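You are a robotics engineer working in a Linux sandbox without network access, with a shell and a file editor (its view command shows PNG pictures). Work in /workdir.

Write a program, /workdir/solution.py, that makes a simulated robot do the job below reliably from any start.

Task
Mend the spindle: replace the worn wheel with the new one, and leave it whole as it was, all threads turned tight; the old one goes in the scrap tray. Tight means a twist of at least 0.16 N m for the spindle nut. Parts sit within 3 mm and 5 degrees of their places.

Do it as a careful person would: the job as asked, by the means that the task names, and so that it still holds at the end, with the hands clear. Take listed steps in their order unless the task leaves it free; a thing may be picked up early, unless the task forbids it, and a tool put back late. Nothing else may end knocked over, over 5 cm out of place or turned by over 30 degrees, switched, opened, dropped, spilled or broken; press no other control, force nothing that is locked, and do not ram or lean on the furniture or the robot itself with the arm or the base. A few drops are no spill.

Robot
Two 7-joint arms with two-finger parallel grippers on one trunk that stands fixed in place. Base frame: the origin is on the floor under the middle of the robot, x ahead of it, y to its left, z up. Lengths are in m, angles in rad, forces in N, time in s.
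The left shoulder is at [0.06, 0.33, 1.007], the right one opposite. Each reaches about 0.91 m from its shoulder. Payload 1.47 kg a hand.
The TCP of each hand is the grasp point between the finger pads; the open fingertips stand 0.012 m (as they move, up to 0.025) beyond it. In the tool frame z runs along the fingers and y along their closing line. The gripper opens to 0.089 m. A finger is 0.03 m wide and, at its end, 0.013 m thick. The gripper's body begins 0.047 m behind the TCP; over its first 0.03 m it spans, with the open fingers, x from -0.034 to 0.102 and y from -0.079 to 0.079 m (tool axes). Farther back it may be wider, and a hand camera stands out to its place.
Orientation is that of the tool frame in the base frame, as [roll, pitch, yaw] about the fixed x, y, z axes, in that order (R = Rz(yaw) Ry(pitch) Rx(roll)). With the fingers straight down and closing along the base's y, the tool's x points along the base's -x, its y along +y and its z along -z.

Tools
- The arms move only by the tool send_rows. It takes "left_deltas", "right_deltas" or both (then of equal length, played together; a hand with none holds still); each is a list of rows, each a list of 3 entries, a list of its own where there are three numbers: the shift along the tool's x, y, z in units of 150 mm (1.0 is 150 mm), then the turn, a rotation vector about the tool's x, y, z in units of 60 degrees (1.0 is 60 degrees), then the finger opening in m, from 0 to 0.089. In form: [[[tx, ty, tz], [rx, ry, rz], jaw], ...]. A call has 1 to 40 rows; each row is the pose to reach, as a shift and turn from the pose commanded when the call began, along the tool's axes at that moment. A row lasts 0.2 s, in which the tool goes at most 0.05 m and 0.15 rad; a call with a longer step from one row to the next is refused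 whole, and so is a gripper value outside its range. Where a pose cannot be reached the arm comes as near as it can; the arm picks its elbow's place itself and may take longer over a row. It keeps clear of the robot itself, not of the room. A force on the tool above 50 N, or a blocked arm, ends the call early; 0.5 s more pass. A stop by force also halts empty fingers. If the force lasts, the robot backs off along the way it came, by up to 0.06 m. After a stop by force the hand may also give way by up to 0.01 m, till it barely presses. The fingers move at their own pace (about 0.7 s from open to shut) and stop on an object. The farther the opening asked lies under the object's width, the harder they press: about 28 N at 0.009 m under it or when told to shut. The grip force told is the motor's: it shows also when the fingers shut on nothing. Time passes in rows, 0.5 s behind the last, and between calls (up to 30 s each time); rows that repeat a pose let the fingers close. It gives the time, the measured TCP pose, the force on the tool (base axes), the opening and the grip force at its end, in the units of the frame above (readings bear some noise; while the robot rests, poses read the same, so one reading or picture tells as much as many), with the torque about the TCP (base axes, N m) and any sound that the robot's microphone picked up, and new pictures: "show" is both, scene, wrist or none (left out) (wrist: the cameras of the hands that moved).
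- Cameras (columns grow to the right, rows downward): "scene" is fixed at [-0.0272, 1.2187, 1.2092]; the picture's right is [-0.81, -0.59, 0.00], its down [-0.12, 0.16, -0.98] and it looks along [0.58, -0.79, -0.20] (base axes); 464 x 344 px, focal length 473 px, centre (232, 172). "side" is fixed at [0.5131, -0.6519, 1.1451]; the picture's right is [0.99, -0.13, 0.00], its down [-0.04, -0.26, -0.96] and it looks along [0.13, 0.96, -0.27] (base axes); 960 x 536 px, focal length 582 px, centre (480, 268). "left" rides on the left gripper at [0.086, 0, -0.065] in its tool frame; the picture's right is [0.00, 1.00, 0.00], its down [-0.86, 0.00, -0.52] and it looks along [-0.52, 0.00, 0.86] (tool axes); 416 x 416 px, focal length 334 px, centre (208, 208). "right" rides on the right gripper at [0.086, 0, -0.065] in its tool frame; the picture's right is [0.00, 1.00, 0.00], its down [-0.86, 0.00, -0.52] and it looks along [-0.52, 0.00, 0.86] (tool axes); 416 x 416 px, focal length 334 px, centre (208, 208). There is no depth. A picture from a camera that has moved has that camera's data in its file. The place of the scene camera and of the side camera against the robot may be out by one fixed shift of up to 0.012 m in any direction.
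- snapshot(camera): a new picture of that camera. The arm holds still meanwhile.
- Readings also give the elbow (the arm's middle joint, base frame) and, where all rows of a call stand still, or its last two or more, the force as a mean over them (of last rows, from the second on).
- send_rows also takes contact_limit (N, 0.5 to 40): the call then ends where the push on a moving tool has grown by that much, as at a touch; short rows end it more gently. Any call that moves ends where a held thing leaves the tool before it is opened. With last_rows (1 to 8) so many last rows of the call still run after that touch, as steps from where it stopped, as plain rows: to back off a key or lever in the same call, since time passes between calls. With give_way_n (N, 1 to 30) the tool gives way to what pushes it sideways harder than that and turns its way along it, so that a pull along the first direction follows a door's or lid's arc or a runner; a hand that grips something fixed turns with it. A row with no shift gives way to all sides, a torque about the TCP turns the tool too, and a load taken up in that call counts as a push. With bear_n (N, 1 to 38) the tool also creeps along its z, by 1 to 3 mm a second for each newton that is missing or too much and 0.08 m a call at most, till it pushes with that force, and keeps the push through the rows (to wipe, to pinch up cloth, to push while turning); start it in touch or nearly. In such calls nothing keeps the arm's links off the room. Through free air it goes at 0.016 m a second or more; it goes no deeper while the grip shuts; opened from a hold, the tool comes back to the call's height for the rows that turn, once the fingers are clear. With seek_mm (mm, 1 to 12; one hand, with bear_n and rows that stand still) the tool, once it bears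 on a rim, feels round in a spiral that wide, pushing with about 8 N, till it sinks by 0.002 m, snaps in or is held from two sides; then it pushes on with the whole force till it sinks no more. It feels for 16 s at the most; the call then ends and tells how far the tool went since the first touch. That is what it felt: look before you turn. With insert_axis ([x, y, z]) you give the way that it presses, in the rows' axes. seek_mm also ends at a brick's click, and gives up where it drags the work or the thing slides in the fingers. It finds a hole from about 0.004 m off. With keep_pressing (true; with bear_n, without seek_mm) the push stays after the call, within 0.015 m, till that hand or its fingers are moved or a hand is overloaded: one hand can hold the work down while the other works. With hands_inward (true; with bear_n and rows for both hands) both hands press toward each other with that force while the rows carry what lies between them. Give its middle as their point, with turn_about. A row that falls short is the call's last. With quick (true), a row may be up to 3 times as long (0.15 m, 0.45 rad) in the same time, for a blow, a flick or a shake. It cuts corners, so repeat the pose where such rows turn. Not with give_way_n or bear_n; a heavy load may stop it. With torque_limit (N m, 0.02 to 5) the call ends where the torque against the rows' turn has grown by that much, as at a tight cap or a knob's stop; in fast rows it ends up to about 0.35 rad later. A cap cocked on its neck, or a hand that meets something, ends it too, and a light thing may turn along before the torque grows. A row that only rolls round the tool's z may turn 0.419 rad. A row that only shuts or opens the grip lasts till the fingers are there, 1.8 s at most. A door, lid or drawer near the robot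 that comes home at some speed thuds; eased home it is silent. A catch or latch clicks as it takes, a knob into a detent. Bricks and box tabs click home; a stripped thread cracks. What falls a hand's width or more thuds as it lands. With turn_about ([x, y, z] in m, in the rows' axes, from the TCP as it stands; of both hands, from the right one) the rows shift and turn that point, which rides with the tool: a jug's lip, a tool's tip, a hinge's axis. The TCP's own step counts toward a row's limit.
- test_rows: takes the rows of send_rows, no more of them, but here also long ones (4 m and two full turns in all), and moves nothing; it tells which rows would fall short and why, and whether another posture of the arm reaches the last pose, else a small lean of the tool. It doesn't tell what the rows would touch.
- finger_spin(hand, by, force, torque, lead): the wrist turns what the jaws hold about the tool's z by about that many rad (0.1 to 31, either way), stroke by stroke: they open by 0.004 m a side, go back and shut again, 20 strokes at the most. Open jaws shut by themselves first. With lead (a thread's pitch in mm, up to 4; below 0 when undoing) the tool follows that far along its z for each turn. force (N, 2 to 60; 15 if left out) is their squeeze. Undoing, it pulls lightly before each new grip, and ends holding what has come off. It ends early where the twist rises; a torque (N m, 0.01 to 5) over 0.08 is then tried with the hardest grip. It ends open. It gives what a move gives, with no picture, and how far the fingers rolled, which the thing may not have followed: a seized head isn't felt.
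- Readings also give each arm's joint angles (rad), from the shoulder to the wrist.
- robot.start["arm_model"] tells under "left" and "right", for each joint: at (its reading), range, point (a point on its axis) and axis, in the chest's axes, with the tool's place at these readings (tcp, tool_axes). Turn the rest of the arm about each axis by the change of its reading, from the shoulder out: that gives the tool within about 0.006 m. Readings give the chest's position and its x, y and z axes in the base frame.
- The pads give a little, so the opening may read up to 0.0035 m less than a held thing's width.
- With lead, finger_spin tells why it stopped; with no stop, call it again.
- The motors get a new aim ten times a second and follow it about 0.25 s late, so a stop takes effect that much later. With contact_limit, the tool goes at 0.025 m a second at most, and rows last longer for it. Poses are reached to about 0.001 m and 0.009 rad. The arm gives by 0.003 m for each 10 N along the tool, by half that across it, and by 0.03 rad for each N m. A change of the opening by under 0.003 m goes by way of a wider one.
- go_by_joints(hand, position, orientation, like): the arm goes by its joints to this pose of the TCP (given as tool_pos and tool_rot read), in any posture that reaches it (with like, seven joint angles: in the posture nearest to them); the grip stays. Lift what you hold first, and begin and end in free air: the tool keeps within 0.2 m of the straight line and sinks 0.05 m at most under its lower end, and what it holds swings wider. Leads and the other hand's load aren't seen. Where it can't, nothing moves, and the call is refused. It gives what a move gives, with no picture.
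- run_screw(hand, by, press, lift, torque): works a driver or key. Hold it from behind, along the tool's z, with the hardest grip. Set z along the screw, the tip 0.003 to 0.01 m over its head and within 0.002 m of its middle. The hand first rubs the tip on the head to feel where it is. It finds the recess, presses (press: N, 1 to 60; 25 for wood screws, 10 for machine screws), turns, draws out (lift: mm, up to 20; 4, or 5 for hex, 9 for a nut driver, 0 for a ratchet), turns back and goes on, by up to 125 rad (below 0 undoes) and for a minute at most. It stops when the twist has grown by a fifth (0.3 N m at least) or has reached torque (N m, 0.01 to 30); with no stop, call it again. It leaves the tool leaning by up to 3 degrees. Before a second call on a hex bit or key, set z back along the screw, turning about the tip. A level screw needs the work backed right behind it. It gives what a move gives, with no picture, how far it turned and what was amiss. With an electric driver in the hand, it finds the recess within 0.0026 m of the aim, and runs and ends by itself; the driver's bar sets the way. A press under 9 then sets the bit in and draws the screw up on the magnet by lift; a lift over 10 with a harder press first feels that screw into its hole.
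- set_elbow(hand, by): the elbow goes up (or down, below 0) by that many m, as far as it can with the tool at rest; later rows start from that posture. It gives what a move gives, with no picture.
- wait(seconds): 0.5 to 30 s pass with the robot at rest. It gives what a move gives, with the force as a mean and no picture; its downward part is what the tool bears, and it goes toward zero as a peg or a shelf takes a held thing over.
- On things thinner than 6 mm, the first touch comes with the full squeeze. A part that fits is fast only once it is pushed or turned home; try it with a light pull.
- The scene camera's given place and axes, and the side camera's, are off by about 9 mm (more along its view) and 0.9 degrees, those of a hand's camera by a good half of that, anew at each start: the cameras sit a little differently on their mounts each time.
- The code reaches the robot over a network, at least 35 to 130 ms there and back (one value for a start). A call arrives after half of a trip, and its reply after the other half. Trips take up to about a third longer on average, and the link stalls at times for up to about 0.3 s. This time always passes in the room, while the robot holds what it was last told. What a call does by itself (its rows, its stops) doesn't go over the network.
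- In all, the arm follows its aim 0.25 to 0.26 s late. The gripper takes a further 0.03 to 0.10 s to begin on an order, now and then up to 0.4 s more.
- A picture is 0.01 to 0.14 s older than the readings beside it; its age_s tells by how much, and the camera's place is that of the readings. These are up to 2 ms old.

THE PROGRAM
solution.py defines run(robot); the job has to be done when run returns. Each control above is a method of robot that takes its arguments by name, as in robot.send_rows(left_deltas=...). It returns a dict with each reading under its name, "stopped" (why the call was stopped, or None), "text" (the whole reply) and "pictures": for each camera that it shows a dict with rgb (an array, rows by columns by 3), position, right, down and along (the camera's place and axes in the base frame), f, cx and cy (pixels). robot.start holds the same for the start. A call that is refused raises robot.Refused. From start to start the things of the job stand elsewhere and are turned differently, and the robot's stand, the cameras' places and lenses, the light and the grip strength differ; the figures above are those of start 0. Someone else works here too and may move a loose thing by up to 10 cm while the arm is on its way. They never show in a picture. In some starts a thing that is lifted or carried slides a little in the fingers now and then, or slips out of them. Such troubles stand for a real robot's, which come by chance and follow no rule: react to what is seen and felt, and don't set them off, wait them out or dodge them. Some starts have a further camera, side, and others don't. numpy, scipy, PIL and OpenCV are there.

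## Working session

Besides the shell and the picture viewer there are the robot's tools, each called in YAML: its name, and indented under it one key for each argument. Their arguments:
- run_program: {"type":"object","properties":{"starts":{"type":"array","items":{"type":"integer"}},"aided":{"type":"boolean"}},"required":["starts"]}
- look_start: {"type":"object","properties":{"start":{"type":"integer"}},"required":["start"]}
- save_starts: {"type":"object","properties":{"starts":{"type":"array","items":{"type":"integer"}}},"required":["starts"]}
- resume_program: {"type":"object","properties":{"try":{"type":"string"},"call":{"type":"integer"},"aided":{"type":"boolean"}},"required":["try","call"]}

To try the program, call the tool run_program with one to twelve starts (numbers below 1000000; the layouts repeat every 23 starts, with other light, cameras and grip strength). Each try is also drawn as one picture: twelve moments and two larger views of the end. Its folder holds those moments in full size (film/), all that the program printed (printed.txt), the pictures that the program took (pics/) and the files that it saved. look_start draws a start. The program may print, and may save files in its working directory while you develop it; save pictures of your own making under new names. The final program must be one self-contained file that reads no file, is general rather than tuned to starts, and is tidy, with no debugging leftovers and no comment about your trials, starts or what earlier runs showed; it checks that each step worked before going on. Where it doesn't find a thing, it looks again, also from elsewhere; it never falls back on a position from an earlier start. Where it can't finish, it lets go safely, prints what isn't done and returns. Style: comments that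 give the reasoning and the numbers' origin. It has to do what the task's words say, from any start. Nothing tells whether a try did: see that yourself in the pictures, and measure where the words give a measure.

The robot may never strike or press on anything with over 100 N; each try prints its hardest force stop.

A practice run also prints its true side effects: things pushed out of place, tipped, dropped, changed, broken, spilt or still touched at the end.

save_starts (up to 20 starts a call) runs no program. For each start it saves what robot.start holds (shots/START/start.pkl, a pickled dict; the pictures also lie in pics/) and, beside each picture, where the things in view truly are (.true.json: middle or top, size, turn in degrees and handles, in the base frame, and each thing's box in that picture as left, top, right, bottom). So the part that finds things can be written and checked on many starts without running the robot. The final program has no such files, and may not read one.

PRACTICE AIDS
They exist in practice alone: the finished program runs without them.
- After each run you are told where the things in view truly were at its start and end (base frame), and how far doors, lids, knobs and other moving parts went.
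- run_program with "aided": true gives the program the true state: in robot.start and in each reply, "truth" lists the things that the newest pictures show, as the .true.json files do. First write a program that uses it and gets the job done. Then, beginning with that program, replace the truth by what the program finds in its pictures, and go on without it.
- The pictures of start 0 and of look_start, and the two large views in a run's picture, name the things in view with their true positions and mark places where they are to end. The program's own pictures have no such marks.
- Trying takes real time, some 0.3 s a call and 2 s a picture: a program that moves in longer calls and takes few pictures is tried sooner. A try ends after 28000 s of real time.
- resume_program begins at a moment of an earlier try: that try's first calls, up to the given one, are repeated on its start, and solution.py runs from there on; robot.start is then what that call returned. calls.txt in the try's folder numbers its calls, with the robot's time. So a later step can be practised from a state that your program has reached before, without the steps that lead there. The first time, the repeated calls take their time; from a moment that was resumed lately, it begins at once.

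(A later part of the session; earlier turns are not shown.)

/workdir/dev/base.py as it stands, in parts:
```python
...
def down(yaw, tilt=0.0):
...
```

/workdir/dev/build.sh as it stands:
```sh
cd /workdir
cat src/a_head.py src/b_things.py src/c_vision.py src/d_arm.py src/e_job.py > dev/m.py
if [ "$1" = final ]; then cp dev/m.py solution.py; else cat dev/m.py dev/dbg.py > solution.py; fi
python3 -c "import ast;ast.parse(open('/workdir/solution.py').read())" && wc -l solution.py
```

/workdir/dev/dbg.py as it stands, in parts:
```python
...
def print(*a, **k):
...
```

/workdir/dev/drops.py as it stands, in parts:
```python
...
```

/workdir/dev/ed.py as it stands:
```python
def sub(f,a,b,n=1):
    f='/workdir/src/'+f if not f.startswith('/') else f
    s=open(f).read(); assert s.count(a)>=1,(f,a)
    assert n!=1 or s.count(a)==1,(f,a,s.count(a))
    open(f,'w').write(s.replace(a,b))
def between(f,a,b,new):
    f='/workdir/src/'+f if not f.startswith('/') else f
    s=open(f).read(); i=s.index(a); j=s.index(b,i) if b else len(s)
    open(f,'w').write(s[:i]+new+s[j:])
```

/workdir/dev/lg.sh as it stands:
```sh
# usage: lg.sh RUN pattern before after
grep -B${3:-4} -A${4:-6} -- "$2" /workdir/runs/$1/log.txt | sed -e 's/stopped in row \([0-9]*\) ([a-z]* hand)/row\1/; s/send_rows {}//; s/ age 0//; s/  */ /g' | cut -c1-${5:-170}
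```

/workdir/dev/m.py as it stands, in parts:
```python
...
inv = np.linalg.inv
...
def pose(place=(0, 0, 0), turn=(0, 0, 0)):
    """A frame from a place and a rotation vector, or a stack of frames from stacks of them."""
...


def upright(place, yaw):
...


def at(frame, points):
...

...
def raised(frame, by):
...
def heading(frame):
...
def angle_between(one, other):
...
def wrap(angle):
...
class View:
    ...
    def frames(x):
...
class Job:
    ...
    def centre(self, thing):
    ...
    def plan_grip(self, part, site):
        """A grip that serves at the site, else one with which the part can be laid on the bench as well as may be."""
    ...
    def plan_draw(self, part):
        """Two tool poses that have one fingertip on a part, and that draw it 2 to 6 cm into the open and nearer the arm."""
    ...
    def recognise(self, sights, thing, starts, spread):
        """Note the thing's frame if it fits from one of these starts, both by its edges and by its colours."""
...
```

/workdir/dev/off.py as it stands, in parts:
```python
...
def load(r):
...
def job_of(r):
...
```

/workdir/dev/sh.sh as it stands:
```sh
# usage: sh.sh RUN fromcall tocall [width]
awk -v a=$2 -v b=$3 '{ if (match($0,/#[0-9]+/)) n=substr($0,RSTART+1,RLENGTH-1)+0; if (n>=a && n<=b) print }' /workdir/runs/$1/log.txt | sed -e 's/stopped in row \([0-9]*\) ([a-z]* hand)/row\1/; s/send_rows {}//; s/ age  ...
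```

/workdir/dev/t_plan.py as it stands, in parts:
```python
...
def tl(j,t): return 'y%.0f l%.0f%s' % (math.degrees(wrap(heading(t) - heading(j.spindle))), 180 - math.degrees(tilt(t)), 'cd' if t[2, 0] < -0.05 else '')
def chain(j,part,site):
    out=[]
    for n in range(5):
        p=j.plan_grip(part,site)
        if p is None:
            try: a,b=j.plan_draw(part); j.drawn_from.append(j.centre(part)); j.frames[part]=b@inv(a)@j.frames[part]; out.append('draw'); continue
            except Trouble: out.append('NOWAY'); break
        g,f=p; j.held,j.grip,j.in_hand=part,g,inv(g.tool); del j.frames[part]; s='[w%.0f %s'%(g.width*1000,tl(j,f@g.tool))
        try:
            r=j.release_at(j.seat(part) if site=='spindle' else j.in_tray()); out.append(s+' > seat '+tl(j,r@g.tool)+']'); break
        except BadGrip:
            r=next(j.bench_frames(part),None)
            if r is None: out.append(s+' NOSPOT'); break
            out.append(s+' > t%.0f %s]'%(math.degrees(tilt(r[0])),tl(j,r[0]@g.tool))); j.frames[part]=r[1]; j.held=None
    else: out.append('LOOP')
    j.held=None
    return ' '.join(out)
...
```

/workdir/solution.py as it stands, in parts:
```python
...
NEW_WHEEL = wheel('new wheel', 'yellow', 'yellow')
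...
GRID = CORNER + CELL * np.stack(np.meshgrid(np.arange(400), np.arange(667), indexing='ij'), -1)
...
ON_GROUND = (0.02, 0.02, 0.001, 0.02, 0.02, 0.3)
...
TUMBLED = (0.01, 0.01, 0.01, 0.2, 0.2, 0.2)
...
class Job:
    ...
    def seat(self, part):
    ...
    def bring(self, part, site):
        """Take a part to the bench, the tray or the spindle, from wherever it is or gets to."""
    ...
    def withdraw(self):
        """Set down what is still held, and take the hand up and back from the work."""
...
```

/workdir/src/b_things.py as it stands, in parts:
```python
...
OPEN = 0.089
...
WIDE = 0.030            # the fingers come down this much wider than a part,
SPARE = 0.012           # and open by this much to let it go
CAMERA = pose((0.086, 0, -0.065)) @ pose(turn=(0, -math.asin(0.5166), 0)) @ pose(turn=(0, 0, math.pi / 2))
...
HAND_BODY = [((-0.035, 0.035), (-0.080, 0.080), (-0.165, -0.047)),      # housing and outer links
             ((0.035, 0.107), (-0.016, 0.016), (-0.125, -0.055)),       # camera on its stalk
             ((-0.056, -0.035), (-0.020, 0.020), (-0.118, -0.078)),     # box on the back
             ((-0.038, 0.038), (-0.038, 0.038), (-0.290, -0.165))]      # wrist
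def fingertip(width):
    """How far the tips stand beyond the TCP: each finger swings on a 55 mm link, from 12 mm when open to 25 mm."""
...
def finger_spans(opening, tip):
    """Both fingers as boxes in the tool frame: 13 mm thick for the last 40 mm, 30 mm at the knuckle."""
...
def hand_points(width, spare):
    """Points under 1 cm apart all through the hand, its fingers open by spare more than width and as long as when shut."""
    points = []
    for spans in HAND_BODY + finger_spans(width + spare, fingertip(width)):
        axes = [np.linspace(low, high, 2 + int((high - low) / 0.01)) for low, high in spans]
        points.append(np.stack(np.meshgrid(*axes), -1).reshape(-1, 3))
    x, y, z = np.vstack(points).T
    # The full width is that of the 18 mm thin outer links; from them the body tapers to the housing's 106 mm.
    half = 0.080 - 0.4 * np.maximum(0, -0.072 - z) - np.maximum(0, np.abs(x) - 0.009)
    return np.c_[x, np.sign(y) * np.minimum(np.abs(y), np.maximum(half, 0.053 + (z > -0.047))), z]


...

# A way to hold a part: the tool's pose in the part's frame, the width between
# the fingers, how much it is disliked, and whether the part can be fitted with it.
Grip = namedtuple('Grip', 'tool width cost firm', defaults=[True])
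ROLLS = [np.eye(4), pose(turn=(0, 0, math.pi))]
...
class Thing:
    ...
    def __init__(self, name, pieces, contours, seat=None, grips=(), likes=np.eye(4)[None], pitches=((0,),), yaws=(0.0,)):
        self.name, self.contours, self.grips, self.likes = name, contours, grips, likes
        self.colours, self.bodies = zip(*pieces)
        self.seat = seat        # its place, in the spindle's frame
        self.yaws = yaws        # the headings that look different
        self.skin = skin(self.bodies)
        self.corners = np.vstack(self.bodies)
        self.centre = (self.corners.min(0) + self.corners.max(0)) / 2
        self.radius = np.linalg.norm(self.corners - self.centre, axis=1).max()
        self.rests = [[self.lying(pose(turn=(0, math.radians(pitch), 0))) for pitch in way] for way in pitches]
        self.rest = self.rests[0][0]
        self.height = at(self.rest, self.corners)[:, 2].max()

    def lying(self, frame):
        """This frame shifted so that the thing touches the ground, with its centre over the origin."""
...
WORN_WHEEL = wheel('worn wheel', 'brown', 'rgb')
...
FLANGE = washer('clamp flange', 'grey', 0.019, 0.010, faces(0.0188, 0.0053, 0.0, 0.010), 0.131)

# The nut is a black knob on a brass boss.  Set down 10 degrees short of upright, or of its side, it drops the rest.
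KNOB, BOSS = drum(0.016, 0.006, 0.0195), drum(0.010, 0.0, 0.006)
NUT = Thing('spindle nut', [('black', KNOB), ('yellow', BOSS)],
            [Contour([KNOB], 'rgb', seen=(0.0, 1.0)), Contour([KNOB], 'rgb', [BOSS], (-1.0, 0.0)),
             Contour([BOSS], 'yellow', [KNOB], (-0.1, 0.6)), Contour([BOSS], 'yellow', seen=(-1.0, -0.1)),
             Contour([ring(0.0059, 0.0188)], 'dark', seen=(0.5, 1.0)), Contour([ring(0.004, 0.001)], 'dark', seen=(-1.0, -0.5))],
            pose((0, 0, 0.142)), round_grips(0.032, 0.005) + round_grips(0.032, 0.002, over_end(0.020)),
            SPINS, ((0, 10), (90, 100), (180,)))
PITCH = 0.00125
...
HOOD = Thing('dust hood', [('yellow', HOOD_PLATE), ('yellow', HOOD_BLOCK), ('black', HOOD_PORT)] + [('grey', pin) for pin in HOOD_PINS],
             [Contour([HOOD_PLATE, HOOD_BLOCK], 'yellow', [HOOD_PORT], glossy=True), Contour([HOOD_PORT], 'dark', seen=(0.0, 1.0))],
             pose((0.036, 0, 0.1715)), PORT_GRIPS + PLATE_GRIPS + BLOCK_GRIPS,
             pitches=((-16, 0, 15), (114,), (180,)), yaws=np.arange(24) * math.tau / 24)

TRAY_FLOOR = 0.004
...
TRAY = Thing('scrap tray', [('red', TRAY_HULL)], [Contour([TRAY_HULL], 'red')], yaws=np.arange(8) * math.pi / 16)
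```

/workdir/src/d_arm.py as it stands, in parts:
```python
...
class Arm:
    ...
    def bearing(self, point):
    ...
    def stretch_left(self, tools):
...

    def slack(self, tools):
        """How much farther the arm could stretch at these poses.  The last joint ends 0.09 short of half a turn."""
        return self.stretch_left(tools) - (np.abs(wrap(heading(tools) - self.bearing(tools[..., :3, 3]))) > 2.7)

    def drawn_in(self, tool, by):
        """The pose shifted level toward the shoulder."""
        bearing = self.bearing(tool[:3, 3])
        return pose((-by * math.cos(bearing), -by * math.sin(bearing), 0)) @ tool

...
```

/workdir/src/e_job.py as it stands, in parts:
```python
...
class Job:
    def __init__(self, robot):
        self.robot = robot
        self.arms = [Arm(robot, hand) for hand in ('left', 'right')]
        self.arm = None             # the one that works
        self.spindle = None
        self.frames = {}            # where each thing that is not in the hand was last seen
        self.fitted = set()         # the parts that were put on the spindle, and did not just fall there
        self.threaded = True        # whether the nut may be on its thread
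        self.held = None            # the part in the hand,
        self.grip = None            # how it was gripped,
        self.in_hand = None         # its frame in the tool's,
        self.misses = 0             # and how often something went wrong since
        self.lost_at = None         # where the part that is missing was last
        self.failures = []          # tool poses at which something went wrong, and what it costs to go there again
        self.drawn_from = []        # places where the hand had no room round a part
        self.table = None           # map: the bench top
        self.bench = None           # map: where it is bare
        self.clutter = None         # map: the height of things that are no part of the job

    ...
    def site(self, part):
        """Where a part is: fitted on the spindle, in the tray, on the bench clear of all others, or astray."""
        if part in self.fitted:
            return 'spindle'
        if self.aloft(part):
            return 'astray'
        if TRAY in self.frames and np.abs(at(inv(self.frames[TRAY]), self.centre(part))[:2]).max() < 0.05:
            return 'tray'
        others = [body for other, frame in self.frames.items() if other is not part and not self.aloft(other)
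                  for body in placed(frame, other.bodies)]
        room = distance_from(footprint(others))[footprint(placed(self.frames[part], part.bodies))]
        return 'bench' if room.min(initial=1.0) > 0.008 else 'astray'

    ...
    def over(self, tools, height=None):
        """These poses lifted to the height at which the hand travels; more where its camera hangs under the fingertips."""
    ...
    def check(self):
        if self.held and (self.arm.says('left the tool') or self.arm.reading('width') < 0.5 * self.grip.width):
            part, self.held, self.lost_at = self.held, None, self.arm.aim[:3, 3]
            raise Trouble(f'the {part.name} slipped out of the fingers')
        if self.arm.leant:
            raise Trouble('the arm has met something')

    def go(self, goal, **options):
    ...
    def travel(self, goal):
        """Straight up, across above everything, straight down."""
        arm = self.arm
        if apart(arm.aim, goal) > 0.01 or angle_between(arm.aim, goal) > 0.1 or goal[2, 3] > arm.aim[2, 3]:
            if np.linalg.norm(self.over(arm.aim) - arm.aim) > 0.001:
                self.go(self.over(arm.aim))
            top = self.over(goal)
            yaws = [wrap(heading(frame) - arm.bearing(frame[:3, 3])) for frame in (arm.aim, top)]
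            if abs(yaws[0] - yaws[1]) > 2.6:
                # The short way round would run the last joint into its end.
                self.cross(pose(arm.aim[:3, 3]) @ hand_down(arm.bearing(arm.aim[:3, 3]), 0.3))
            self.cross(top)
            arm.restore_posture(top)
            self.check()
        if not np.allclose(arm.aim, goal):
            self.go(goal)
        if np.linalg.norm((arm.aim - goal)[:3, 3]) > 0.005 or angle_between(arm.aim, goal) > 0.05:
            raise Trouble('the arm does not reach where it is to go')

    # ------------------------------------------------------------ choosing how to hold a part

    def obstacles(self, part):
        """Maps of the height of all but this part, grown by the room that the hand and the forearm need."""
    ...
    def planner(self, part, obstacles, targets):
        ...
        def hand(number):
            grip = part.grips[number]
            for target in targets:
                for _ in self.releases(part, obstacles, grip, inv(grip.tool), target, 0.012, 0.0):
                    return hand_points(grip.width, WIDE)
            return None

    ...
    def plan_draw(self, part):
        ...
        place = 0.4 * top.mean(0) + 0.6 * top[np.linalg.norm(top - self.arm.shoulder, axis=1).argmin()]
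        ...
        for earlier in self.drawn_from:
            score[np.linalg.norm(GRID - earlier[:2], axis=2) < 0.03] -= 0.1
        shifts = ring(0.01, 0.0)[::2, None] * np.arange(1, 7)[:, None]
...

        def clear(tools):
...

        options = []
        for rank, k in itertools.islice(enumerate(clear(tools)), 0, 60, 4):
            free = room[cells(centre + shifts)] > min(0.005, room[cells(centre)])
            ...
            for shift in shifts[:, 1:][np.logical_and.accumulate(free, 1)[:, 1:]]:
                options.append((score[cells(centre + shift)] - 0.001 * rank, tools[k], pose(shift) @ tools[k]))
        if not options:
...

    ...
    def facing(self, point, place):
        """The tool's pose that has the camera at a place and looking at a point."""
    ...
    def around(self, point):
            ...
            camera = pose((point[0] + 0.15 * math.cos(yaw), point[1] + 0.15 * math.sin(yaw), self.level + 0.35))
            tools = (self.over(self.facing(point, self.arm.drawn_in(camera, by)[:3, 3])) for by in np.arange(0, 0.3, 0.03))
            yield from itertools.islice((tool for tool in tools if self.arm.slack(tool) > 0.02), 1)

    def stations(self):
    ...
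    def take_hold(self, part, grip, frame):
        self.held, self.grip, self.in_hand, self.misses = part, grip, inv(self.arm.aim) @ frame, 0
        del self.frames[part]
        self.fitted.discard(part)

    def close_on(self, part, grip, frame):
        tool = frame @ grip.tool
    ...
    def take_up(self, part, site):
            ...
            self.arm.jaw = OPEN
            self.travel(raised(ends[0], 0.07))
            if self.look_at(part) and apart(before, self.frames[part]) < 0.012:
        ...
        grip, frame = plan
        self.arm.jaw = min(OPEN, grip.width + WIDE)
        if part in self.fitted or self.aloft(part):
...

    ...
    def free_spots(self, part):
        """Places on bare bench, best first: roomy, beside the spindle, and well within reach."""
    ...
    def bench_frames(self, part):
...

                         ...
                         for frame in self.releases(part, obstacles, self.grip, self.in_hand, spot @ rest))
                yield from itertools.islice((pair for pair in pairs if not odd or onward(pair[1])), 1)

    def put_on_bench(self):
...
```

```bash
cd /workdir && cat > dev/sum.sh <<'E'
# usage: sum.sh PREFIX [width] [maxlines]
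for r in /workdir/runs/$1_start*; do echo "== $(basename $r) $(tail -1 $r/log.txt) oor $(grep -c 'out of reach' $r/log.txt) refused $(grep -c REFUSED $r/log.txt) leant $(grep -c leant $r/log.txt)"; grep -h "XDROP\|>>>\|recognise.*True [2-9]\|recognise.*False [2-9]\|lowered at tilt \([2-9][0-9]\|1[0-9][0-9]\|10\) \|draw_out" $r/log.txt | sed -e 's/  */ /g; s/spindle nut/nut/g; s/clamp flange/flange/g; s/dust hood/hood/g; s/array//; s/Trying again: the//; s/Setting it down for a new grip/REGRIP/; s/ out of the fingers//; s/ age 0//; s/ in the fingers//; s/True [0-9] \[[^]]*\]//; s/true \[[^]]*\]//; s/the grip on the \(.*\) does not serve where it is to go/\1 grip/; s/>>> //; s/recognise/rec/' | cut -c1-${2:-110} | head -${3:-14}; done
E
bash dev/sum.sh 028 100 | grep -v "^#.*slipped\.$" | sed -n '/028_start16/,$p'; bash dev/sh.sh 028_start13 139 149 260 | grep -v "^ *grip\|bare"; echo; bash dev/sh.sh 028_start13 430 545 150 | grep -v "touch'\]\|gap" | head -60
```

```text
== 028_start16 calls 378 cpu 27 oor 0 refused 1 leant 0
 #126 rec flange  (([-107.5, 52.4, 5.2]), 'err [ 0.2 0.2 -1. ]  tilt 0/2.3', 'bench')
XDROP nut [ -0. 0.1 199.5]
XDROP hood [-15.9 178.3 245. ]
 #301 rec hood  (([-58.1, 205.3, 46.3]), 'err [ 0.5 1.1 -0.5]  tilt 114/112.1', 'bench')
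#310 REGRIP: the hold on the hood is not good enough to fit it.
 #346 rec hood  (([-43.1, 202.2, 16.4]), 'err [0.9 0. 0.4]  tilt 17/17.2', 'bench')
== 028_start18 calls 281 cpu 16 oor 0 refused 0 leant 0
XDROP nut [ 0.4 0.5 211.5]
XDROP worn wheel [ -57.5 -285.2 210. ]
 #160 rec worn wheel  (([ -56.6, -284. , 11.3]), 'err [-0.7 -0.2 -0.7]  tilt 0/1.5', 'tray')
== 028_start20 calls 294 cpu 15 oor 0 refused 0 leant 0
XDROP new wheel [ 0.1 -0.1 194.6]
== 028_start28 calls 423 cpu 36 oor 0 refused 0 leant 0
XDROP hood [ 134.4 -383.6 205.9]
 #72 rec hood  (([ 92.7, -373.3, 17.6]), 'err [ 0.1 -0.6 1.7]  tilt 17/18.0', 'bench')
XDROP worn wheel [ 0. 0. 194.2]
 #170 rec worn wheel  (([ -0.2, 0.5, 123.6]), 'err [ 0.1 0.2 -0.6]  tilt 0/1.6', 'astray')
XDROP nut [ 0.7 -0.2 192.5]
 #304 rec nut  (([ -70.6, -127.2, 12.5]), 'err [ 1.1 -0.6 1. ]  tilt 180/177.4', 'bench')
 #322 rec nut  (([ -71. , -127.6, 11.7]), 'err [ 0.5 -0.5 0.3]  tilt 180/179.3', 'bench')
#331 REGRIP: nut grip.
 lowered at tilt 100 yaw -49 lean 31 camdown
== 028_start36 calls 416 cpu 37 oor 1 refused 1 leant 0
 #123 rec flange  (([-113.6, -90. , 4. ]), 'err [-0.4 0.1 -0.5]  tilt 180/1.0', 'bench')
#156 draw_out ['new wheel']
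 #191 rec new wheel  (([ 85.4, 158. , 9.5]), 'err [-0.3 0.1 2. ]  tilt 0/3.4', 'bench')
XDROP nut [ -0.4 -121.2 210. ]
 #272 rec nut  (([ 24.8, -196.6, 11.2]), 'err [-0.3 -0.2 1.5]  tilt 180/179.3', 'bench')
 #300 rec nut  (([ 31.2, -221.5, 10.1]), 'err [-1.3 0.6 0.9]  tilt 0/5.9', 'bench')
#315  nut has slid.
XDROP hood [ 133.4 -384.6 108.2]
 #385 rec hood  (([ 116.2, -350.9, 14.5]), 'err [-0.1 0.7 0.3]  tilt 17/17.5', 'bench')
== 028_start59 calls 321 cpu 30 oor 0 refused 1 leant 0
 #95 rec nut  (([-73.1, -66. , 14.9]), 'err [ 0.8 -0. 0.2]  tilt 45/45.3', 'bench')
 #111 rec nut  (([-73.4, -65.8, 15.4]), 'err [0.6 0.4 0.7]  tilt 45/43.7', 'bench')
#167 draw_out ['new wheel']
#225 draw_out ['nut']
 #249 rec nut  (([-78.1, -70.2, 11.1]), 'err [ 0.2 -0.6 0.4]  tilt 0/3.5', 'bench')
== 028_start6 calls 319 cpu 20 oor 0 refused 0 leant 0
XDROP hood [ 18.7 66.6 245. ]
 #269 rec hood  (([ 37.4, 199.2, 50.2]), 'err [-1. 1.1 1. ]  tilt 90/88.0', 'bench')
 #287 rec hood  (([ 37.3, 198.6, 47.2]), 'err [-1.1 0.6 -2. ]  tilt 90/90.0', 'bench')
== 028_start9 calls 320 cpu 16 oor 0 refused 0 leant 0
#195  fingers did not shut across the flange.
XDROP nut [ 0.1 -0.3 196.8]
>>> #139 Trying again: the worn wheel slipped out of the fingers.
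#142 search ['worn wheel']
 #147 [0.3529, -0.392, 0.9852] 0.0887 [-0.4, -0.1, -0.6] ['right OOR: row 4 (row 4: joint 4 at its end ; short by 0.01 m and 0.035 rad)']
 REFUSED go_by_joints it found no way there; nothing moved
 #149 [0.3531, -0.393, 0.9855] 0.0887 [0.3, 0.2, -0.2] ['right OOR: row 1 (row 1: joint 4 at its end ; short by 0.021 m and 0.07 rad)']

 #430 hold nut True [0.87, 0.86, 0.86] [-0.4 -0.1 29.4] rot [-0.1 -0.1 -1.6] err [-0.3 0.1 0.7] true [0.71, -0.286, 0.924] tilt 0/0.2
 #438 on_spindle nut True [0.92, 0.91] off seat [0.2 0. 7.4] err [-0. -0.1 -0.3] true [0.711, -0.286, 0.899] tilt 0/0.2
#438 tighten []
#438 bring ['nut', 'spindle']
 #441 finger_spin {'by': 12.566370614359172} [0.7103, -0.2858, 0.9146] 0.048 [-0.6, 0.4, 0.4] ['fingers rolled: 12.566', 'strokes: 6']
 #446 finger_spin {'by': 12.566370614359172} [0.711, -0.2875, 0.914] 0.0478 [-0.3, -0.6, -0.1] ['fingers rolled: 12.566', 'strokes: 6']
 #451 finger_spin {'by': 12.566370614359172} [0.7121, -0.2862, 0.9142] 0.0481 [-0.9, -0.7, -0.6] ['fingers rolled: 11.746', 'strokes: 7', 'stopped: th
 #457 on_spindle nut True [0.95, 0.96] off seat [ 0.2 0.1 -0.2] err [ 0. 0. -0.8] true [0.711, -0.286, 0.892] tilt 0/0.4
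#457 bring ['hood', 'spindle']
#457 take_up ['hood', 'spindle']
 grip ('yaw -68 lean 2', 'w', 0.072, 'cost 4.0')
 #462 recognise hood True 1 [0.91] (([ 111.9, -341.6, 45.7]), 'err [-0.9 0. -0.5] true [0.548, -0.606, 0.785] tilt 114/114.5', 'bench')
>>> #466 Setting it down for a new grip: the hold on the hood is not good enough to fit it.
#466 put_on_bench []
 #472 hold hood True [1.0, 1.0, 1.0, 0.54, 0.55, 1.0, 0.95, 0.83, 0.66, 0.6, 1.0, 1.0, 0.99, 0.42, 0.41] [-9.2 -0.2 33.5] rot [ 0. -109.7 0.1] err [-0
 bare True [ 127.4 -376.7 22.7]
 #475 hold hood True [1.0, 1.0, 1.0, 0.53, 0.55, 1.0, 0.88, 0.83, 0.6, 0.56, 1.0, 1.0, 0.98, 0.53, 0.51] [-9.2 -0.2 33.5] rot [ 0.2 -109.8 0. ] err [-
 #481 recognise hood True 1 [0.9] (([ 131.8, -369.4, 45.2]), 'err [ 0.2 0.1 -0.9] true [0.541, -0.64, 0.785] tilt 114/114.4', 'bench')
 lowered at tilt 114 yaw 60 lean 4 camdown
#481 take_up ['hood', 'spindle']
 grip ('yaw 60 lean 1', 'w', 0.072, 'cost 4.0')
 #487 recognise hood True 1 [0.78] (([ 131.3, -368.7, 45.2]), 'err [ 0.4 1. -1. ] true [0.541, -0.64, 0.785] tilt 114/114.6', 'bench')
>>> #491 Setting it down for a new grip: the hold on the hood is not good enough to fit it.
#491 put_on_bench []
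 #497 hold hood True [1.0, 1.0, 1.0, 0.55, 0.56, 1.0, 0.92, 0.89, 0.66, 0.69, 1.0, 0.93, 0.92, 0.52, 0.51] [-12. -0.3 31.1] rot [ -0.2 -114.5 -0.7] er
 bare True [ 127.4 -376.7 22.7]
 #500 hold hood True [1.0, 1.0, 1.0, 0.56, 0.56, 1.0, 0.95, 0.9, 0.68, 0.63, 1.0, 0.99, 0.97, 0.56, 0.52] [-12. -0.3 31.1] rot [ -0.2 -114.5 -0.7] err
 #506 recognise hood True 1 [0.93] (([ 131.9, -368.7, 44.8]), 'err [ 0.8 -0.4 -1.4] true [0.541, -0.639, 0.785] tilt 114/114.6', 'bench')
 lowered at tilt 114 yaw 60 lean 1
#506 take_up ['hood', 'spindle']
 grip ('yaw 60 lean 0', 'w', 0.072, 'cost 4.0')
 #512 recognise hood True 1 [0.83] (([ 131.5, -368.5, 45.1]), 'err [ 0.7 0. -1. ] true [0.541, -0.639, 0.785] tilt 114/114.5', 'bench')
>>> #516 Setting it down for a new grip: the hold on the hood is not good enough to fit it.
#516 put_on_bench []
 #522 hold hood True [1.0, 1.0, 0.99, 0.54, 0.56, 1.0, 0.84, 0.83, 0.68, 0.68, 1.0, 0.92, 0.78, 0.48, 0.44] [-12.9 -0. 32.6] rot [ -0.2 -114.6 0.3] er
 bare True [ 127.4 -376.7 22.7]
 #525 hold hood True [1.0, 1.0, 1.0, 0.58, 0.55, 0.53, 0.78, 0.81, 0.67, 0.48, 1.0, 1.0, 0.97, 0.52, 0.51] [-13. -0.1 32.7] rot [ 0. -114.5 0.2] err [
 #531 recognise hood True 1 [0.94] (([ 131.8, -370.3, 45.1]), 'err [-0.4 0.5 -1. ] true [0.541, -0.641, 0.785] tilt 114/114.5', 'bench')
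 lowered at tilt 114 yaw 60 lean 1
#531 take_up ['hood', 'spindle']
 grip ('yaw 60 lean 34 camdown', 'w', 0.072, 'cost 4.0')
 #537 recognise hood True 1 [0.96] (([ 132.6, -370.3, 45. ]), 'err [ 0.1 -0. -1.2] true [0.541, -0.641, 0.785] tilt 114/114.2', 'bench')
>>> #541 Setting it down for a new grip: the hold on the hood is not good enough to fit it.
#541 put_on_bench []
```

```bash
cd /workdir && for s in 16 36 59; do echo "== $s"; bash dev/lg.sh 028_start$s "REFUSED\|out of reach" 3 2 200; done; bash dev/sh.sh 028_start59 160 180 150;  bash dev/sh.sh 028_start9 185 205 170
```

```text
== 16
 #106 [0.5886, 0.3166, 0.9495] 0.0 [0.6, 0.7, 0.2] ['row5: the held thing left the tool; the commanded pose is now the measured one']
>>> #106 Trying again: the clamp flange slipped out of the fingers.
#109 search ['clamp flange']
 REFUSED go_by_joints it found no way there; nothing moved
 #126 recognise clamp flange True 4 [0.99, 0.99] (array([-107.5, 52.4, 5.2]), 'err [ 0.2 0.2 -1. ] true [0.598, 0.252, 0.745] tilt 0/2.3', 'bench')
#126 bring ['worn wheel', 'tray']
== 36
 #103 [0.5505, -0.3208, 0.9488] 0.0001 [0.5, 0.3, -0.5] ['heard: thud', 'row5: the held thing left the tool; the commanded pose is now the measured one']
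>>> #103 Trying again: the clamp flange slipped out of the fingers.
#106 search ['clamp flange']
 REFUSED go_by_joints it found no way there; nothing moved
 #123 recognise clamp flange True 4 [1.0, 1.0] (array([-113.6, -90. , 4. ]), 'err [-0.4 0.1 -0.5] true [0.567, -0.269, 0.745] tilt 180/1.0', 'bench')
#123 bring ['worn wheel', 'tray']
--
 grip ('yaw 28 lean 33', 'w', 0.058, 'cost 0.5')
 #196 spot new wheel True [0.95] err [-0.5 0.2 1.1] true [0.883, -0.235, 0.748] tilt 0/0.4
#200 put_on_shaft []
 #201 [0.8787, -0.2333, 0.9089] 0.0579 [0.3, 0.5, -1.1] ['right hand out of reach, approached as far as the arm can: row 3 (row 3: the arm is stretched; short by 0.01 m and 0.0 rad)']
 #206 hold new wheel True [0.8, 0.82, 0.81] [-8.4 -0.5 26.1] rot [ -0.4 -26.4 0.3] err [ 0.7 -1. 2.6] true [0.712, -0.286, 0.922] tilt 1/3.6
 #208 [0.7087, -0.2839, 0.9064] 0.0579 [2.1, -0.4, 0.3] ['row6: touch']
== 59
 #227 [0.5747, -0.3186, 0.7844] 0.0888 [-0.2, 0.6, -0.3] ['row5: touch']
 #231 recognise spindle nut False 1 [0.0] err [-606. 280. -740.] true [0.606, -0.28, 0.75] tilt 0/0.0
#231 search ['spindle nut']
 REFUSED go_by_joints it found no way there; nothing moved
 #249 recognise spindle nut True 4 [0.93] (array([-78.1, -70.2, 11.1]), 'err [ 0.2 -0.6 0.4] true [0.606, -0.28, 0.75] tilt 0/3.5', 'bench')
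#249 take_up ['spindle nut', 'spindle']
 #161 spot worn wheel True [0.94] err [ 0.2 0.1 -0.4] true [0.457, -0.457, 0.752] tilt 0/0.3
 lowered at tilt 0 yaw 3 lean 1
#161 bring ['new wheel', 'spindle']
#161 take_up ['new wheel', 'spindle']
 grip None
 #167 spot new wheel True [0.75] err [ 0.5 -0.6 -0.1] true [0.882, -0.285, 0.748] tilt 0/0.8
#167 draw_out ['new wheel']
 #169 [0.8862, -0.2446, 0.7743] 0.0885 [-0.5, -0.2, -0.1] ['row5: touch']
 #173 spot new wheel True [0.78] err [ 0.2 -0.5 -0.3] true [0.882, -0.224, 0.748] tilt 0/0.7
#173 take_up ['new wheel', 'spindle']
 grip ('yaw 19 lean 45', 'w', 0.058, 'cost 0.8')
 #179 spot new wheel True [0.84] err [ 0.6 -0.8 -0.4] true [0.882, -0.224, 0.748] tilt 0/0.3
 #186 on_spindle new wheel True [0.84, 0.84] off seat [0.4 0.6 0.5] err [0.3 0.1 0.5] true [0.705, 0.2, 0.863] tilt 0/0.5
#186 bring ['flange', 'spindle']
#186 take_up ['flange', 'spindle']
 grip ('yaw -11 lean 1', 'w', 0.038, 'cost 0.0')
 #191 spot flange True [1.0] err [ 0.9 -1.5 0.3] true [0.624, 0.332, 0.745] tilt 0/0.3
>>> #195 Trying again: the fingers did not shut across the flange.
#198 take_up ['flange', 'spindle']
 grip ('yaw -36 lean 0', 'w', 0.038, 'cost 0.0')
 #203 spot flange True [0.23, 0.11, 1.0] err [ 0.2 -0.2 -0. ] true [0.609, 0.427, 0.745] tilt 0/0.0
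#203 take_up ['flange', 'spindle']
 grip ('yaw 9 lean 0', 'w', 0.038, 'cost 0.0')
```

```bash
cd /workdir/dev && python3 - <<'E'
from ed import *
between('d_arm.py',"    def slack(self, tools):","    def drawn_in(",'''    def slack(self, tools):
        """How far these poses are from the arm's limits: stretched, folded to 0.2 m, or rolled 0.35 short of its last joint's end."""
        left = self.stretch_left(tools)
        return np.minimum(left, self.span - 0.2 - left) - (np.abs(wrap(heading(tools) - self.bearing(tools[..., :3, 3]))) > 2.7)

''')
sub('e_job.py','''            tools = (self.over(self.facing(point, self.arm.drawn_in(camera, by)[:3, 3])) for by in np.arange(0, 0.3, 0.03))
''','''            tools = (self.over(self.facing(point, self.arm.drawn_in(camera, by)[:3, 3]))
                     for by in sorted(0.03 * np.arange(-5, 10), key=abs))
''')
sub('e_job.py','''        if not np.allclose(arm.aim, goal):
            self.go(goal)
        if np.linalg.norm((arm.aim - goal)[:3, 3]) > 0.005 or angle_between(arm.aim, goal) > 0.05:
''','''        if not np.allclose(arm.aim, goal):
            self.go(goal)

    def reach(self, goal):
        """Travel, and make sure of having got there."""
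        self.travel(goal)
        if np.linalg.norm((self.arm.aim - goal)[:3, 3]) > 0.005 or angle_between(self.arm.aim, goal) > 0.05:
''')
sub('e_job.py',"self.travel(raised(","self.reach(raised(",n=0)
sub('b_things.py',"((-16, 0, 15), (114,)","((-16, 0, 15, 25), (114,)")
sub('b_things.py',"((0, 10), (90, 100)","((0, 10, 20), (90, 100)")
sub('b_things.py',"Set down 10 degrees short of upright, or of its side, it drops the rest.","Set down 20 degrees short of upright, or 10 short of its side, it drops the rest.")
sub('e_job.py','''                yield from itertools.islice((pair for pair in pairs if not odd or onward(pair[1])), 1)
''','''                # It may settle some 6 degrees turned.
                pairs = (pair for pair in pairs if not odd or all(
                    onward(spot @ upright((0, 0, 0), turn) @ inv(spot) @ pair[1]) for turn in (-0.1, 0.1)))
                yield from itertools.islice(pairs, 1)
''')
sub('e_job.py',"        self.threaded = True  ","        self.fallen = set()         # the parts that have slipped, and were not taken up since\n        self.threaded = True  ")
sub('e_job.py',"""            part, self.held, self.lost_at = self.held, None, self.arm.aim[:3, 3]
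""","""            part, self.held, self.lost_at = self.held, None, self.arm.aim[:3, 3]
            self.fallen.add(part)
""")
sub('e_job.py',"""        del self.frames[part]
        self.fitted.discard(part)
""","""        del self.frames[part]
        self.fitted.discard(part)
        self.fallen.discard(part)
""")
sub('e_job.py',"""< 0.05:
            return 'tray'""","""< 0.05:
            return 'astray' if part in self.fallen else 'tray'""")
sub('e_job.py','fitted on the spindle, in the tray, on the bench','fitted on the spindle, laid in the tray, on the bench')
E
bash build.sh; grep -n "self.travel\|self.reach" ../src/e_job.py
cat > t_tray.py <<'E'
from t_plan import *
def one(a):
    r,dx,dy,pitch=a
    j,D,V=job_of(r); base=dict(j.frames); j.frames={TRAY:base[TRAY]}; j.fitted=set()
    for p in (HOOD,NUT,FLANGE): j.frames[p]=next(j.free_spots(p))@p.rest
    j.frames[WORN_WHEEL]=base[TRAY]@pose((dx,dy,TRAY_FLOOR))@WORN_WHEEL.lying(pose(turn=(0,math.radians(pitch),0))); t0=time.time()
    return '%s %.0f %.0f %d: %s %.0fs'%(r[-2:],dx*1000,dy*1000,pitch,chain(j,WORN_WHEEL,'tray'),time.time()-t0)
if __name__=='__main__':
    cv2.setNumThreads(1)
    A=[(r,*x) for r in ('028_start18','028_start13') for x in ((0,0,0),(.008,0,0),(.015,.004,0),(.015,.015,0),(.03,0,0),(-.03,-.03,0),(.03,.03,0),(0,.01,90),(.05,0,90),(.035,0,-35))]
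    with mp.Pool(2) as p:
        for o in p.imap(one,A): print(o)
E
OMP_NUM_THREADS=1 python3 t_tray.py
```

```text
1776 solution.py
161:        self.travel(goal)
437:        self.travel(self.over(self.spindle @ hand_down(0, 0.1)))
444:            self.travel(tool)
573:            self.reach(raised(ends[0], 0.07))
580:            self.reach(raised(frame @ grip.tool, 0.03))
584:            self.reach(raised(frame @ grip.tool, 0.07))
623:        self.reach(raised(frame @ inv(before), height))
831:            self.travel(self.over(upright(self.centre(TRAY), self.arm.bearing(self.centre(TRAY))) @ hand_down(0, NADIR)))
18 0 0 0: [w58 y-44 l40 > seat y-36 l40] 2s
18 8 0 0: draw draw draw draw draw LOOP 33s
18 15 4 0: draw draw draw draw draw LOOP 32s
18 15 15 0: draw draw draw draw draw LOOP 28s
18 30 0 0: draw draw draw draw draw LOOP 29s
18 -30 -30 0: [w58 y-0 l15 > seat y-0 l15] 0s
18 30 30 0: [w58 y-0 l15 > seat y-0 l15] 0s
18 0 10 90: [w58 y-6 l26 > t30 y-108 l40cd] [w58 y0 l10 > seat y-40 l10] 3s
18 50 0 90: draw draw [w58 y-6 l26 > t30 y-108 l40cd] [w58 y0 l10 > seat y-40 l10] 11s
18 35 0 -35: [w58 y41 l24 > seat y88 l20cd] 1s
13 0 0 0: [w58 y-46 l0 > seat y45 l0] 1s
13 8 0 0: draw draw draw draw draw LOOP 65s
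13 15 4 0: draw draw draw draw draw LOOP 57s
13 15 15 0: draw draw draw draw draw LOOP 45s
13 30 0 0: [w58 y-2 l30cd > seat y5 l30cd] 3s
13 -30 -30 0: [w58 y-90 l0 > seat y45 l0] 1s
13 30 30 0: [w58 y-2 l10 > seat y-47 l10] 2s
13 0 10 90: [w58 y90 l8 > t30 y0 l60] [w58 y-36 l0 > seat y45 l0] 4s
13 50 0 90: draw [w58 y94 l22 > t30 y-92 l45cd] [w58 y-36 l0 > seat y45 l0] 9s
13 35 0 -35: [w58 y55 l25cd > seat y85 l35cd] 1s
```

```bash
cd /workdir/dev && python3 - <<'E'
from ed import *
sub('b_things.py','''    """Points under 1 cm apart all through the hand, its fingers open by spare more than width and as long as when shut."""
    points = []
    for spans in HAND_BODY + finger_spans(width + spare, fingertip(width)):
''','''    """Points under 1 cm apart all through the hand, and where its fingers pass as they shut from spare more than width."""
    points = []
    for spans in HAND_BODY + [spans for more in {spare, min(spare, SPARE)} for spans in finger_spans(width + more, fingertip(width))]:
''')
sub('b_things.py','''# A way to hold a part: the tool's pose in the part's frame, the width between
# the fingers, how much it is disliked, and whether the part can be fitted with it.
Grip = namedtuple('Grip', 'tool width cost firm', defaults=[True])''','''# A way to hold a part: the tool's pose in the part's frame, the width between the fingers, how much
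# it is disliked, whether the part can be fitted with it, and how much wider the fingers come down.
Grip = namedtuple('Grip', 'tool width cost firm spare', defaults=[True, WIDE])''')
sub('b_things.py','''        self.name, self.contours, self.grips, self.likes = name, contours, grips, likes
''','''        self.name, self.contours, self.likes = name, contours, likes
        self.grips = [*grips, *(grip._replace(cost=grip.cost + 2, spare=SPARE) for grip in grips)]
''')
sub('b_things.py',"SPARE = 0.012           # and open by this much to let it go","SPARE = 0.012           # or this much where room is short, and open by this much to let it go")
sub('e_job.py',"return hand_points(grip.width, WIDE)","return hand_points(grip.width, grip.spare)")
sub('e_job.py',"min(OPEN, grip.width + WIDE)","min(OPEN, grip.width + grip.spare)")
sub('/workdir/dev/t_plan.py',"s='[w%.0f %s'%(g.width*1000,","s='[w%.0f+%.0f %s'%(g.width*1000,g.spare*1000,")
E
bash build.sh; OMP_NUM_THREADS=1 python3 t_tray.py
```

```text
1777 solution.py
18 0 0 0: [w58+12 y-0 l15 > seat y-0 l15] 1s
18 8 0 0: [w58+12 y-0 l15 > seat y-0 l15] 1s
18 15 4 0: [w58+12 y-0 l15 > seat y-0 l15] 1s
18 15 15 0: draw draw draw draw draw LOOP 64s
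18 30 0 0: [w58+12 y-0 l20 > seat y-0 l20] 1s
18 -30 -30 0: draw draw [w58+12 y-0 l15 > seat y-0 l15] 22s
18 30 30 0: draw draw [w58+12 y-48 l10 > seat y-40 l10] 20s
18 0 10 90: [w58+12 y-7 l28 > t30 y-108 l40cd] [w58+30 y0 l10 > seat y-40 l10] 7s
18 50 0 90: [w58+12 y-0 l50 > seat y84 l40cd] 1s
18 35 0 -35: [w58+30 y41 l24 > seat y88 l20cd] 1s
13 0 0 0: [w58+30 y-46 l0 > seat y45 l0] 1s
13 8 0 0: [w58+12 y-46 l0 > seat y45 l0] 2s
13 15 4 0: [w58+12 y-54 l25 > seat y-39 l25] 5s
13 15 15 0: draw draw [w58+12 y-34 l0 > seat y45 l0] 48s
13 30 0 0: [w58+12 y86 l0 > seat y45 l0] 2s
13 -30 -30 0: draw draw draw draw [w58+12 y-46 l0 > seat y45 l0] 102s
13 30 30 0: draw draw draw draw draw LOOP 121s
13 0 10 90: [w58+30 y91 l17cd > t30 y0 l55] [w58+30 y-36 l0 > seat y45 l0] 7s
13 50 0 90: [w58+12 y-90 l12 > t30 y0 l60] [w58+30 y-36 l0 > seat y45 l0] 11s
13 35 0 -35: [w58+30 y55 l25cd > seat y85 l35cd] 1s
```

```bash
cd /workdir/dev && cat > tmp_a.py <<'E'
from t_plan import *
import sys
for r,dx,dy in (('028_start18',.015,.015),('028_start13',.03,.03)):
    j,D,V=job_of(r); base=dict(j.frames); j.frames={TRAY:base[TRAY]}; j.fitted=set()
    for p in (HOOD,NUT,FLANGE): j.frames[p]=next(j.free_spots(p))@p.rest
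    W=WORN_WHEEL; j.frames[W]=base[TRAY]@pose((dx,dy,TRAY_FLOOR))
    for n in range(4):
        t0=time.time(); p=j.plan_grip(W,'tray'); t1=time.time()
        if p: print('grip'); break
        a,b=j.plan_draw(W); j.drawn_from.append(j.centre(W)); j.frames[W]=b@inv(a)@j.frames[W]; print(tl(j,a),at(inv(base[TRAY]),j.centre(W))*1000,'%.1f %.1f'%(t1-t0,time.time()-t1))
E
OMP_NUM_THREADS=1 python3 tmp_a.py
```

```text
y12 l0 [-15.    15.02  12.09] 8.3 0.7
y-0 l0 [-15.02  -4.98  12.1 ] 9.9 0.8
y-0 l0 [-22.68 -23.45  12.14] 8.6 0.7
y4 l10 [ 17.32 -23.48  12.02] 9.0 0.8
y1 l5 [14.84 -7.02 12.03] 15.8 0.9
y1 l0 [ 22.56 -25.46  12.04] 15.7 0.8
y1 l0 [22.49 -5.46 12.02] 15.6 0.7
y1 l10 [-5.91 22.71 12.03] 17.0 0.8
```

```bash
cd /workdir/dev && python3 - <<'E'
from ed import *
sub('e_job.py',"itertools.islice(enumerate(clear(tools)), 0, 60, 4)","enumerate(itertools.islice(clear(tools), 0, 700, 9))")
sub('e_job.py',"- 0.001 * rank","- 0.0002 * rank")
sub('e_job.py',"earlier[:2], axis=2) < 0.03] -= 0.1","earlier[:2], axis=2) < 0.015] -= 0.1")
E
bash build.sh; OMP_NUM_THREADS=1 python3 tmp_a.py;  OMP_NUM_THREADS=1 python3 t_13.py | cut -c1-170
```

```text
1777 solution.py
y12 l0 [-15.    15.02  12.09] 10.4 4.2
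y-0 l0 [-0.87  0.87 12.06] 10.7 4.3
grip
y1 l5 [14.84 -7.02 12.03] 16.4 3.2
y1 l0 [22.42 11.49 12.02] 16.2 4.3
y1 l0 [ 3.97  3.77 12.04] 16.3 3.9
grip
13 0 0: draw y13 l55 slack 15 clear 82 by [-23.  55.]; grip y4 l50 slack 20 clear 126 4s
13 0 0: draw y13 l55 slack 14 clear 82 by [-23.  55.]; grip y6 l45 slack 19 clear 116 4s
t5 0 0: grip y45 l45 slack 16 clear 155 0s
51 0 0: grip y59 l40 slack 14 clear 128 0s
13 50 0: NOWAY 0s
13 35 35: grip y16 l65 slack 6 clear 73 0s
13 0 50: grip y12 l50 slack 16 clear 93 0s
13 -35 35: grip y-8 l60 slack 9 clear 159 1s
13 -50 0: NOWAY 7s
13 -35 -35: draw y73 l30 slack 21 clear 84 by [-23. -55.]; draw y49 l25 slack 54 clear 100 by [-19. -46.]; grip y52 l15 slack 34 clear 107 12s
13 -0 -50: draw y53 l30 slack 13 clear 67 by [-11. -28.]; grip y68 l30 slack 16 clear 79 2s
13 35 -35: NOWAY 0s
13 3 -3: draw y17 l65 slack 29 clear 82 by [ 0. 60.]; grip y16 l50 slack 19 clear 87 3s
13 -3 -3: draw y13 l55 slack 18 clear 81 by [ 0. 50.]; grip y8 l55 slack 16 clear 108 4s
13 10 -10: draw y9 l65 slack 5 clear 92 by [-23.  55.]; grip y4 l55 slack 17 clear 121 2s
13 20 0: draw y21 l65 slack 21 clear 66 by [-23.  55.]; grip y16 l45 slack 18 clear 86 2s
13 0 -20: NOWAY 3s
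```

```bash
cd /workdir && bash dev/sh.sh 026_start6 243 256 120; bash dev/sh.sh 028_start18 138 146 120; cat > dev/rbuild.py <<'E'
# practice only: builds a solution.py that goes on from a moment of an earlier try
from off import *
import base64, zlib, os
r,name,site,fitted=sys.argv[1:5]
j,D,V=job_of(r); part=TH[name]
frames={TRAY.name:j.frames[TRAY]}
for f in D['fits']:
    v=V[f[0]]
    if v.call<=int(sys.argv[5]) and f[-1]>0.75 and f[3] in (ON_GROUND,TUMBLED) and f[1]!=name: frames[f[1]]=f[6]
fitted=[n for n in fitted.split(',') if n]
for n in fitted: frames[n]=j.seat(TH[n])
st=dict(hand=j.arm.hand,spindle=j.spindle.tolist(),mount=j.arm.mount.tolist(),frames={k:v.tolist() for k,v in frames.items()},fitted=fitted,name=name,site=site,
        maps=[(m.tobytes(),str(m.dtype)) for m in (j.table,j.bench,j.clutter)],am=pickle.load(open('/workdir/dev/arm_model0.pkl','rb')),lost=eval(sys.argv[6]))
os.system('bash /workdir/dev/build.sh')
open('/workdir/solution.py','a').write('''
import base64, zlib
_ST=_pk.loads(zlib.decompress(base64.b64decode(%r)))
def _run0(robot):
    TH={t.name:t for t in (HOOD, NUT, FLANGE, WORN_WHEEL, NEW_WHEEL, TRAY)}
    robot.start=dict(robot.start, arm_model=_ST['am'])
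    j=Job(robot); j.arm=[a for a in j.arms if a.hand==_ST['hand']][0]; j.spindle=np.array(_ST['spindle']); j.arm.mount=np.array(_ST['mount'])
    j.frames={TH[k]:np.array(v) for k,v in _ST['frames'].items()}; j.fitted={TH[k] for k in _ST['fitted']}
    j.table,j.bench,j.clutter=[np.frombuffer(b,d).reshape(GRID.shape[:2]).copy() for b,d in _ST['maps']]
    p=TH[_ST['name']]; j.fallen.add(p); j.lost_at=np.array(_ST['lost'])
    j.bring(p,_ST['site']); j.withdraw()
'''%base64.b64encode(zlib.compress(pickle.dumps(st))))
print({k:np.round(v[:3,3],3) for k,v in frames.items()})
E
cd dev; python3 rbuild.py 026_start6 "dust hood" spindle "new wheel,clamp flange,spindle nut" 250 "(0.713,0.49,0.77)"
```

```text
#243 put_on_column []
 #246 [0.7243, 0.3172, 0.984] 0.0338 [-0.4, -0.3, -0.2] ['heard: thud']
XDROP hood [ 19. 66.5 245. ]
>>> #247 Trying again: the hood slipped out of the fingers.
#250 search ['hood']
 #140 [0.6474, -0.0823, 0.9506] 0.0644 [0.3, -0.4, 0.2] ['heard: thud']
XDROP worn wheel [ -57.5 -285.2 210. ]
>>> #141 Trying again: the worn wheel slipped out of the fingers.
#144 search ['worn wheel']
1777 solution.py
{'scrap tray': array([ 0.64, -0.05,  0.74]), 'new wheel': array([0.7 , 0.25, 0.85]), 'spindle nut': array([0.7 , 0.25, 0.88]), 'clamp flange': array([0.7 , 0.25, 0.87]), 'worn wheel': array([ 0.64, -0.05,  0.74])}
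```

resume_program:
  try: "026_start6"
  call: 250
  aided: true

```text
start 6: the program ran to its end; ended at 766 s after 71 calls; force stops 0; side effects: none; picture: runs/029_start6/film.png
truly, at the start (base frame, m): backing flange middle [0.705, 0.25, 0.82], turned -90.0 degrees; sanding drum middle [0.705, 0.25, 0.834], turned -90.0 degrees; spacer middle [0.705, 0.25, 0.849], turned -90.0 degrees; new wheel middle [0.586, 0.352, 0.748], turned -52.0 degrees; clamp flange middle [0.705, 0.25, 0.876], turned -90.0 degrees; spindle nut middle [0.705, 0.25, 0.892], turned -90.0 degrees; dust hood middle [0.718, 0.25, 0.909], turned -90.0 degrees; worn wheel middle [0.705, 0.25, 0.863], turned -90.0 degrees; scrap top [0.645, -0.05, 0.744], turned -90.0 degrees
truly, at the end (base frame, m): backing flange middle [0.705, 0.25, 0.82], turned -90.0 degrees; sanding drum middle [0.705, 0.25, 0.834], turned -90.0 degrees; spacer middle [0.705, 0.25, 0.849], turned -90.0 degrees; new wheel middle [0.705, 0.25, 0.863], turned -50.0 degrees; clamp flange middle [0.705, 0.25, 0.876], turned -113.0 degrees; spindle nut middle [0.705, 0.25, 0.892], turned -86.0 degrees; dust hood middle [0.718, 0.25, 0.909], turned -90.0 degrees; worn wheel middle [0.643, -0.05, 0.752], turned -90.0 degrees; scrap top [0.645, -0.05, 0.744], turned -90.0 degrees
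Setting it down for a new grip: the hold on the dust hood is not good enough to fit it.
```

```bash
cd /workdir && bash dev/sh.sh 029_start6 0 100 160 | head -40; cd dev; python3 rbuild.py 028_start18 "worn wheel" tray "" 144 "(0.647,-0.083,0.76)"
```

```text
#0 bring ['hood', 'spindle']
#0 search ['hood']
 #20 recognise hood True 4 [0.79, 0.42, 0.4, 0.35, 0.26, 0.31] (([ 18.2, 173.3, 47.8]), 'err [-1.2 -0.8 -1.6] true [0.724, 0.424, 0.788] tilt 90/89.4', 'bench')
#20 take_up ['hood', 'spindle']
 grip ('yaw 31 lean 54', 'w', 0.072, 'cost 4.0')
 #25 recognise hood True 1 [0.93] (([ 18. , 173.2, 48.5]), 'err [-1.4 -0.9 -1. ] true [0.724, 0.424, 0.788] tilt 90/88.8', 'bench')
>>> #29 Setting it down for a new grip: the hold on the hood is not good enough to fit it.
#29 put_on_bench []
 #35 hold hood True [0.93, 0.93, 0.93, 0.75, 0.8, 0.45, 0.6, 0.42, 0.6, 0.69, 0.0, 0.0, 0.0, 0.25, 0.0] [-28.5 -0. 18.5] rot [ -54.1 -0.1 -171.5] err [-0.7 -1.5
 bare True [-25.8 175.7 29.5]
 #38 hold hood True [1.0, 1.0, 1.0, 0.81, 0.89, 0.7, 0.74, 0.65, 0.65, 0.69, 0.0, 0.0, 0.0, 0.77, 0.54] [-29.3 -0. 19. ] rot [ 53.8 0.8 170.6] err [-1.1 -3.9 0.
 #40 [0.6786, 0.4607, 0.7701] 0.0719 [-0.5, 0.3, 0.0] ['row8: touch']
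 #44 spot hood False [0.41, 0.14, 0.18] err [-701. -461. -757.5] true [0.678, 0.461, 0.755] tilt 17/0.0
 #44 recognise hood True 1 [0.93] (([-26.2, 211.4, 16.9]), 'err [ 0.4 -0.2 1.2] true [0.678, 0.461, 0.755] tilt 17/15.7', 'bench')
 lowered at tilt 0 yaw 91 lean 35 camdown
#44 take_up ['hood', 'spindle']
 grip ('yaw -25 lean 22', 'w', 0.028, 'cost 0.2')
 #50 spot hood True [0.94, 0.0, 0.23] err [-0.9 -0.3 -1.5] true [0.678, 0.461, 0.755] tilt 17/16.2
#54 put_on_column []
 #60 hold hood True [0.89, 0.74, 0.29, 0.31, 0.25, 0.75, 0.58, 0.39, 0.38, 0.26, 0.84, 0.31, 0.35, 0.3, 0.29] [-2.9 -0.3 29.2] rot [-4.7 -8.7 59.3] err [-0.9 -0
 #62 [0.7392, 0.248, 0.9482] 0.0279 [-0.1, -0.1, -0.7] ['row3: touch']
 gap 8.3
 #63 send_rows {'bear_n': 12, 'seek_mm': 3} [0.7392, 0.248, 0.9381] 0.0279 [-0.2, -0.2, -0.1] ['the left tool went since the first touch: [-0.0001, -0.0007, -0.
 #69 on_spindle hood True [0.93, 0.93] off seat [-0. -0.7 -0.4] err [-0.2 -0.8 -1.3] true [0.718, 0.25, 0.909] tilt 0/0.1
#69 withdraw []
calls 71 cpu 10
1777 solution.py
{'scrap tray': array([ 0.65, -0.1 ,  0.74]), 'new wheel': array([0.73, 0.38, 0.74]), 'dust hood': array([0.65, 0.51, 0.76]), 'spindle nut': array([0.64, 0.34, 0.74]), 'clamp flange': array([0.63, 0.06, 0.74])}
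```

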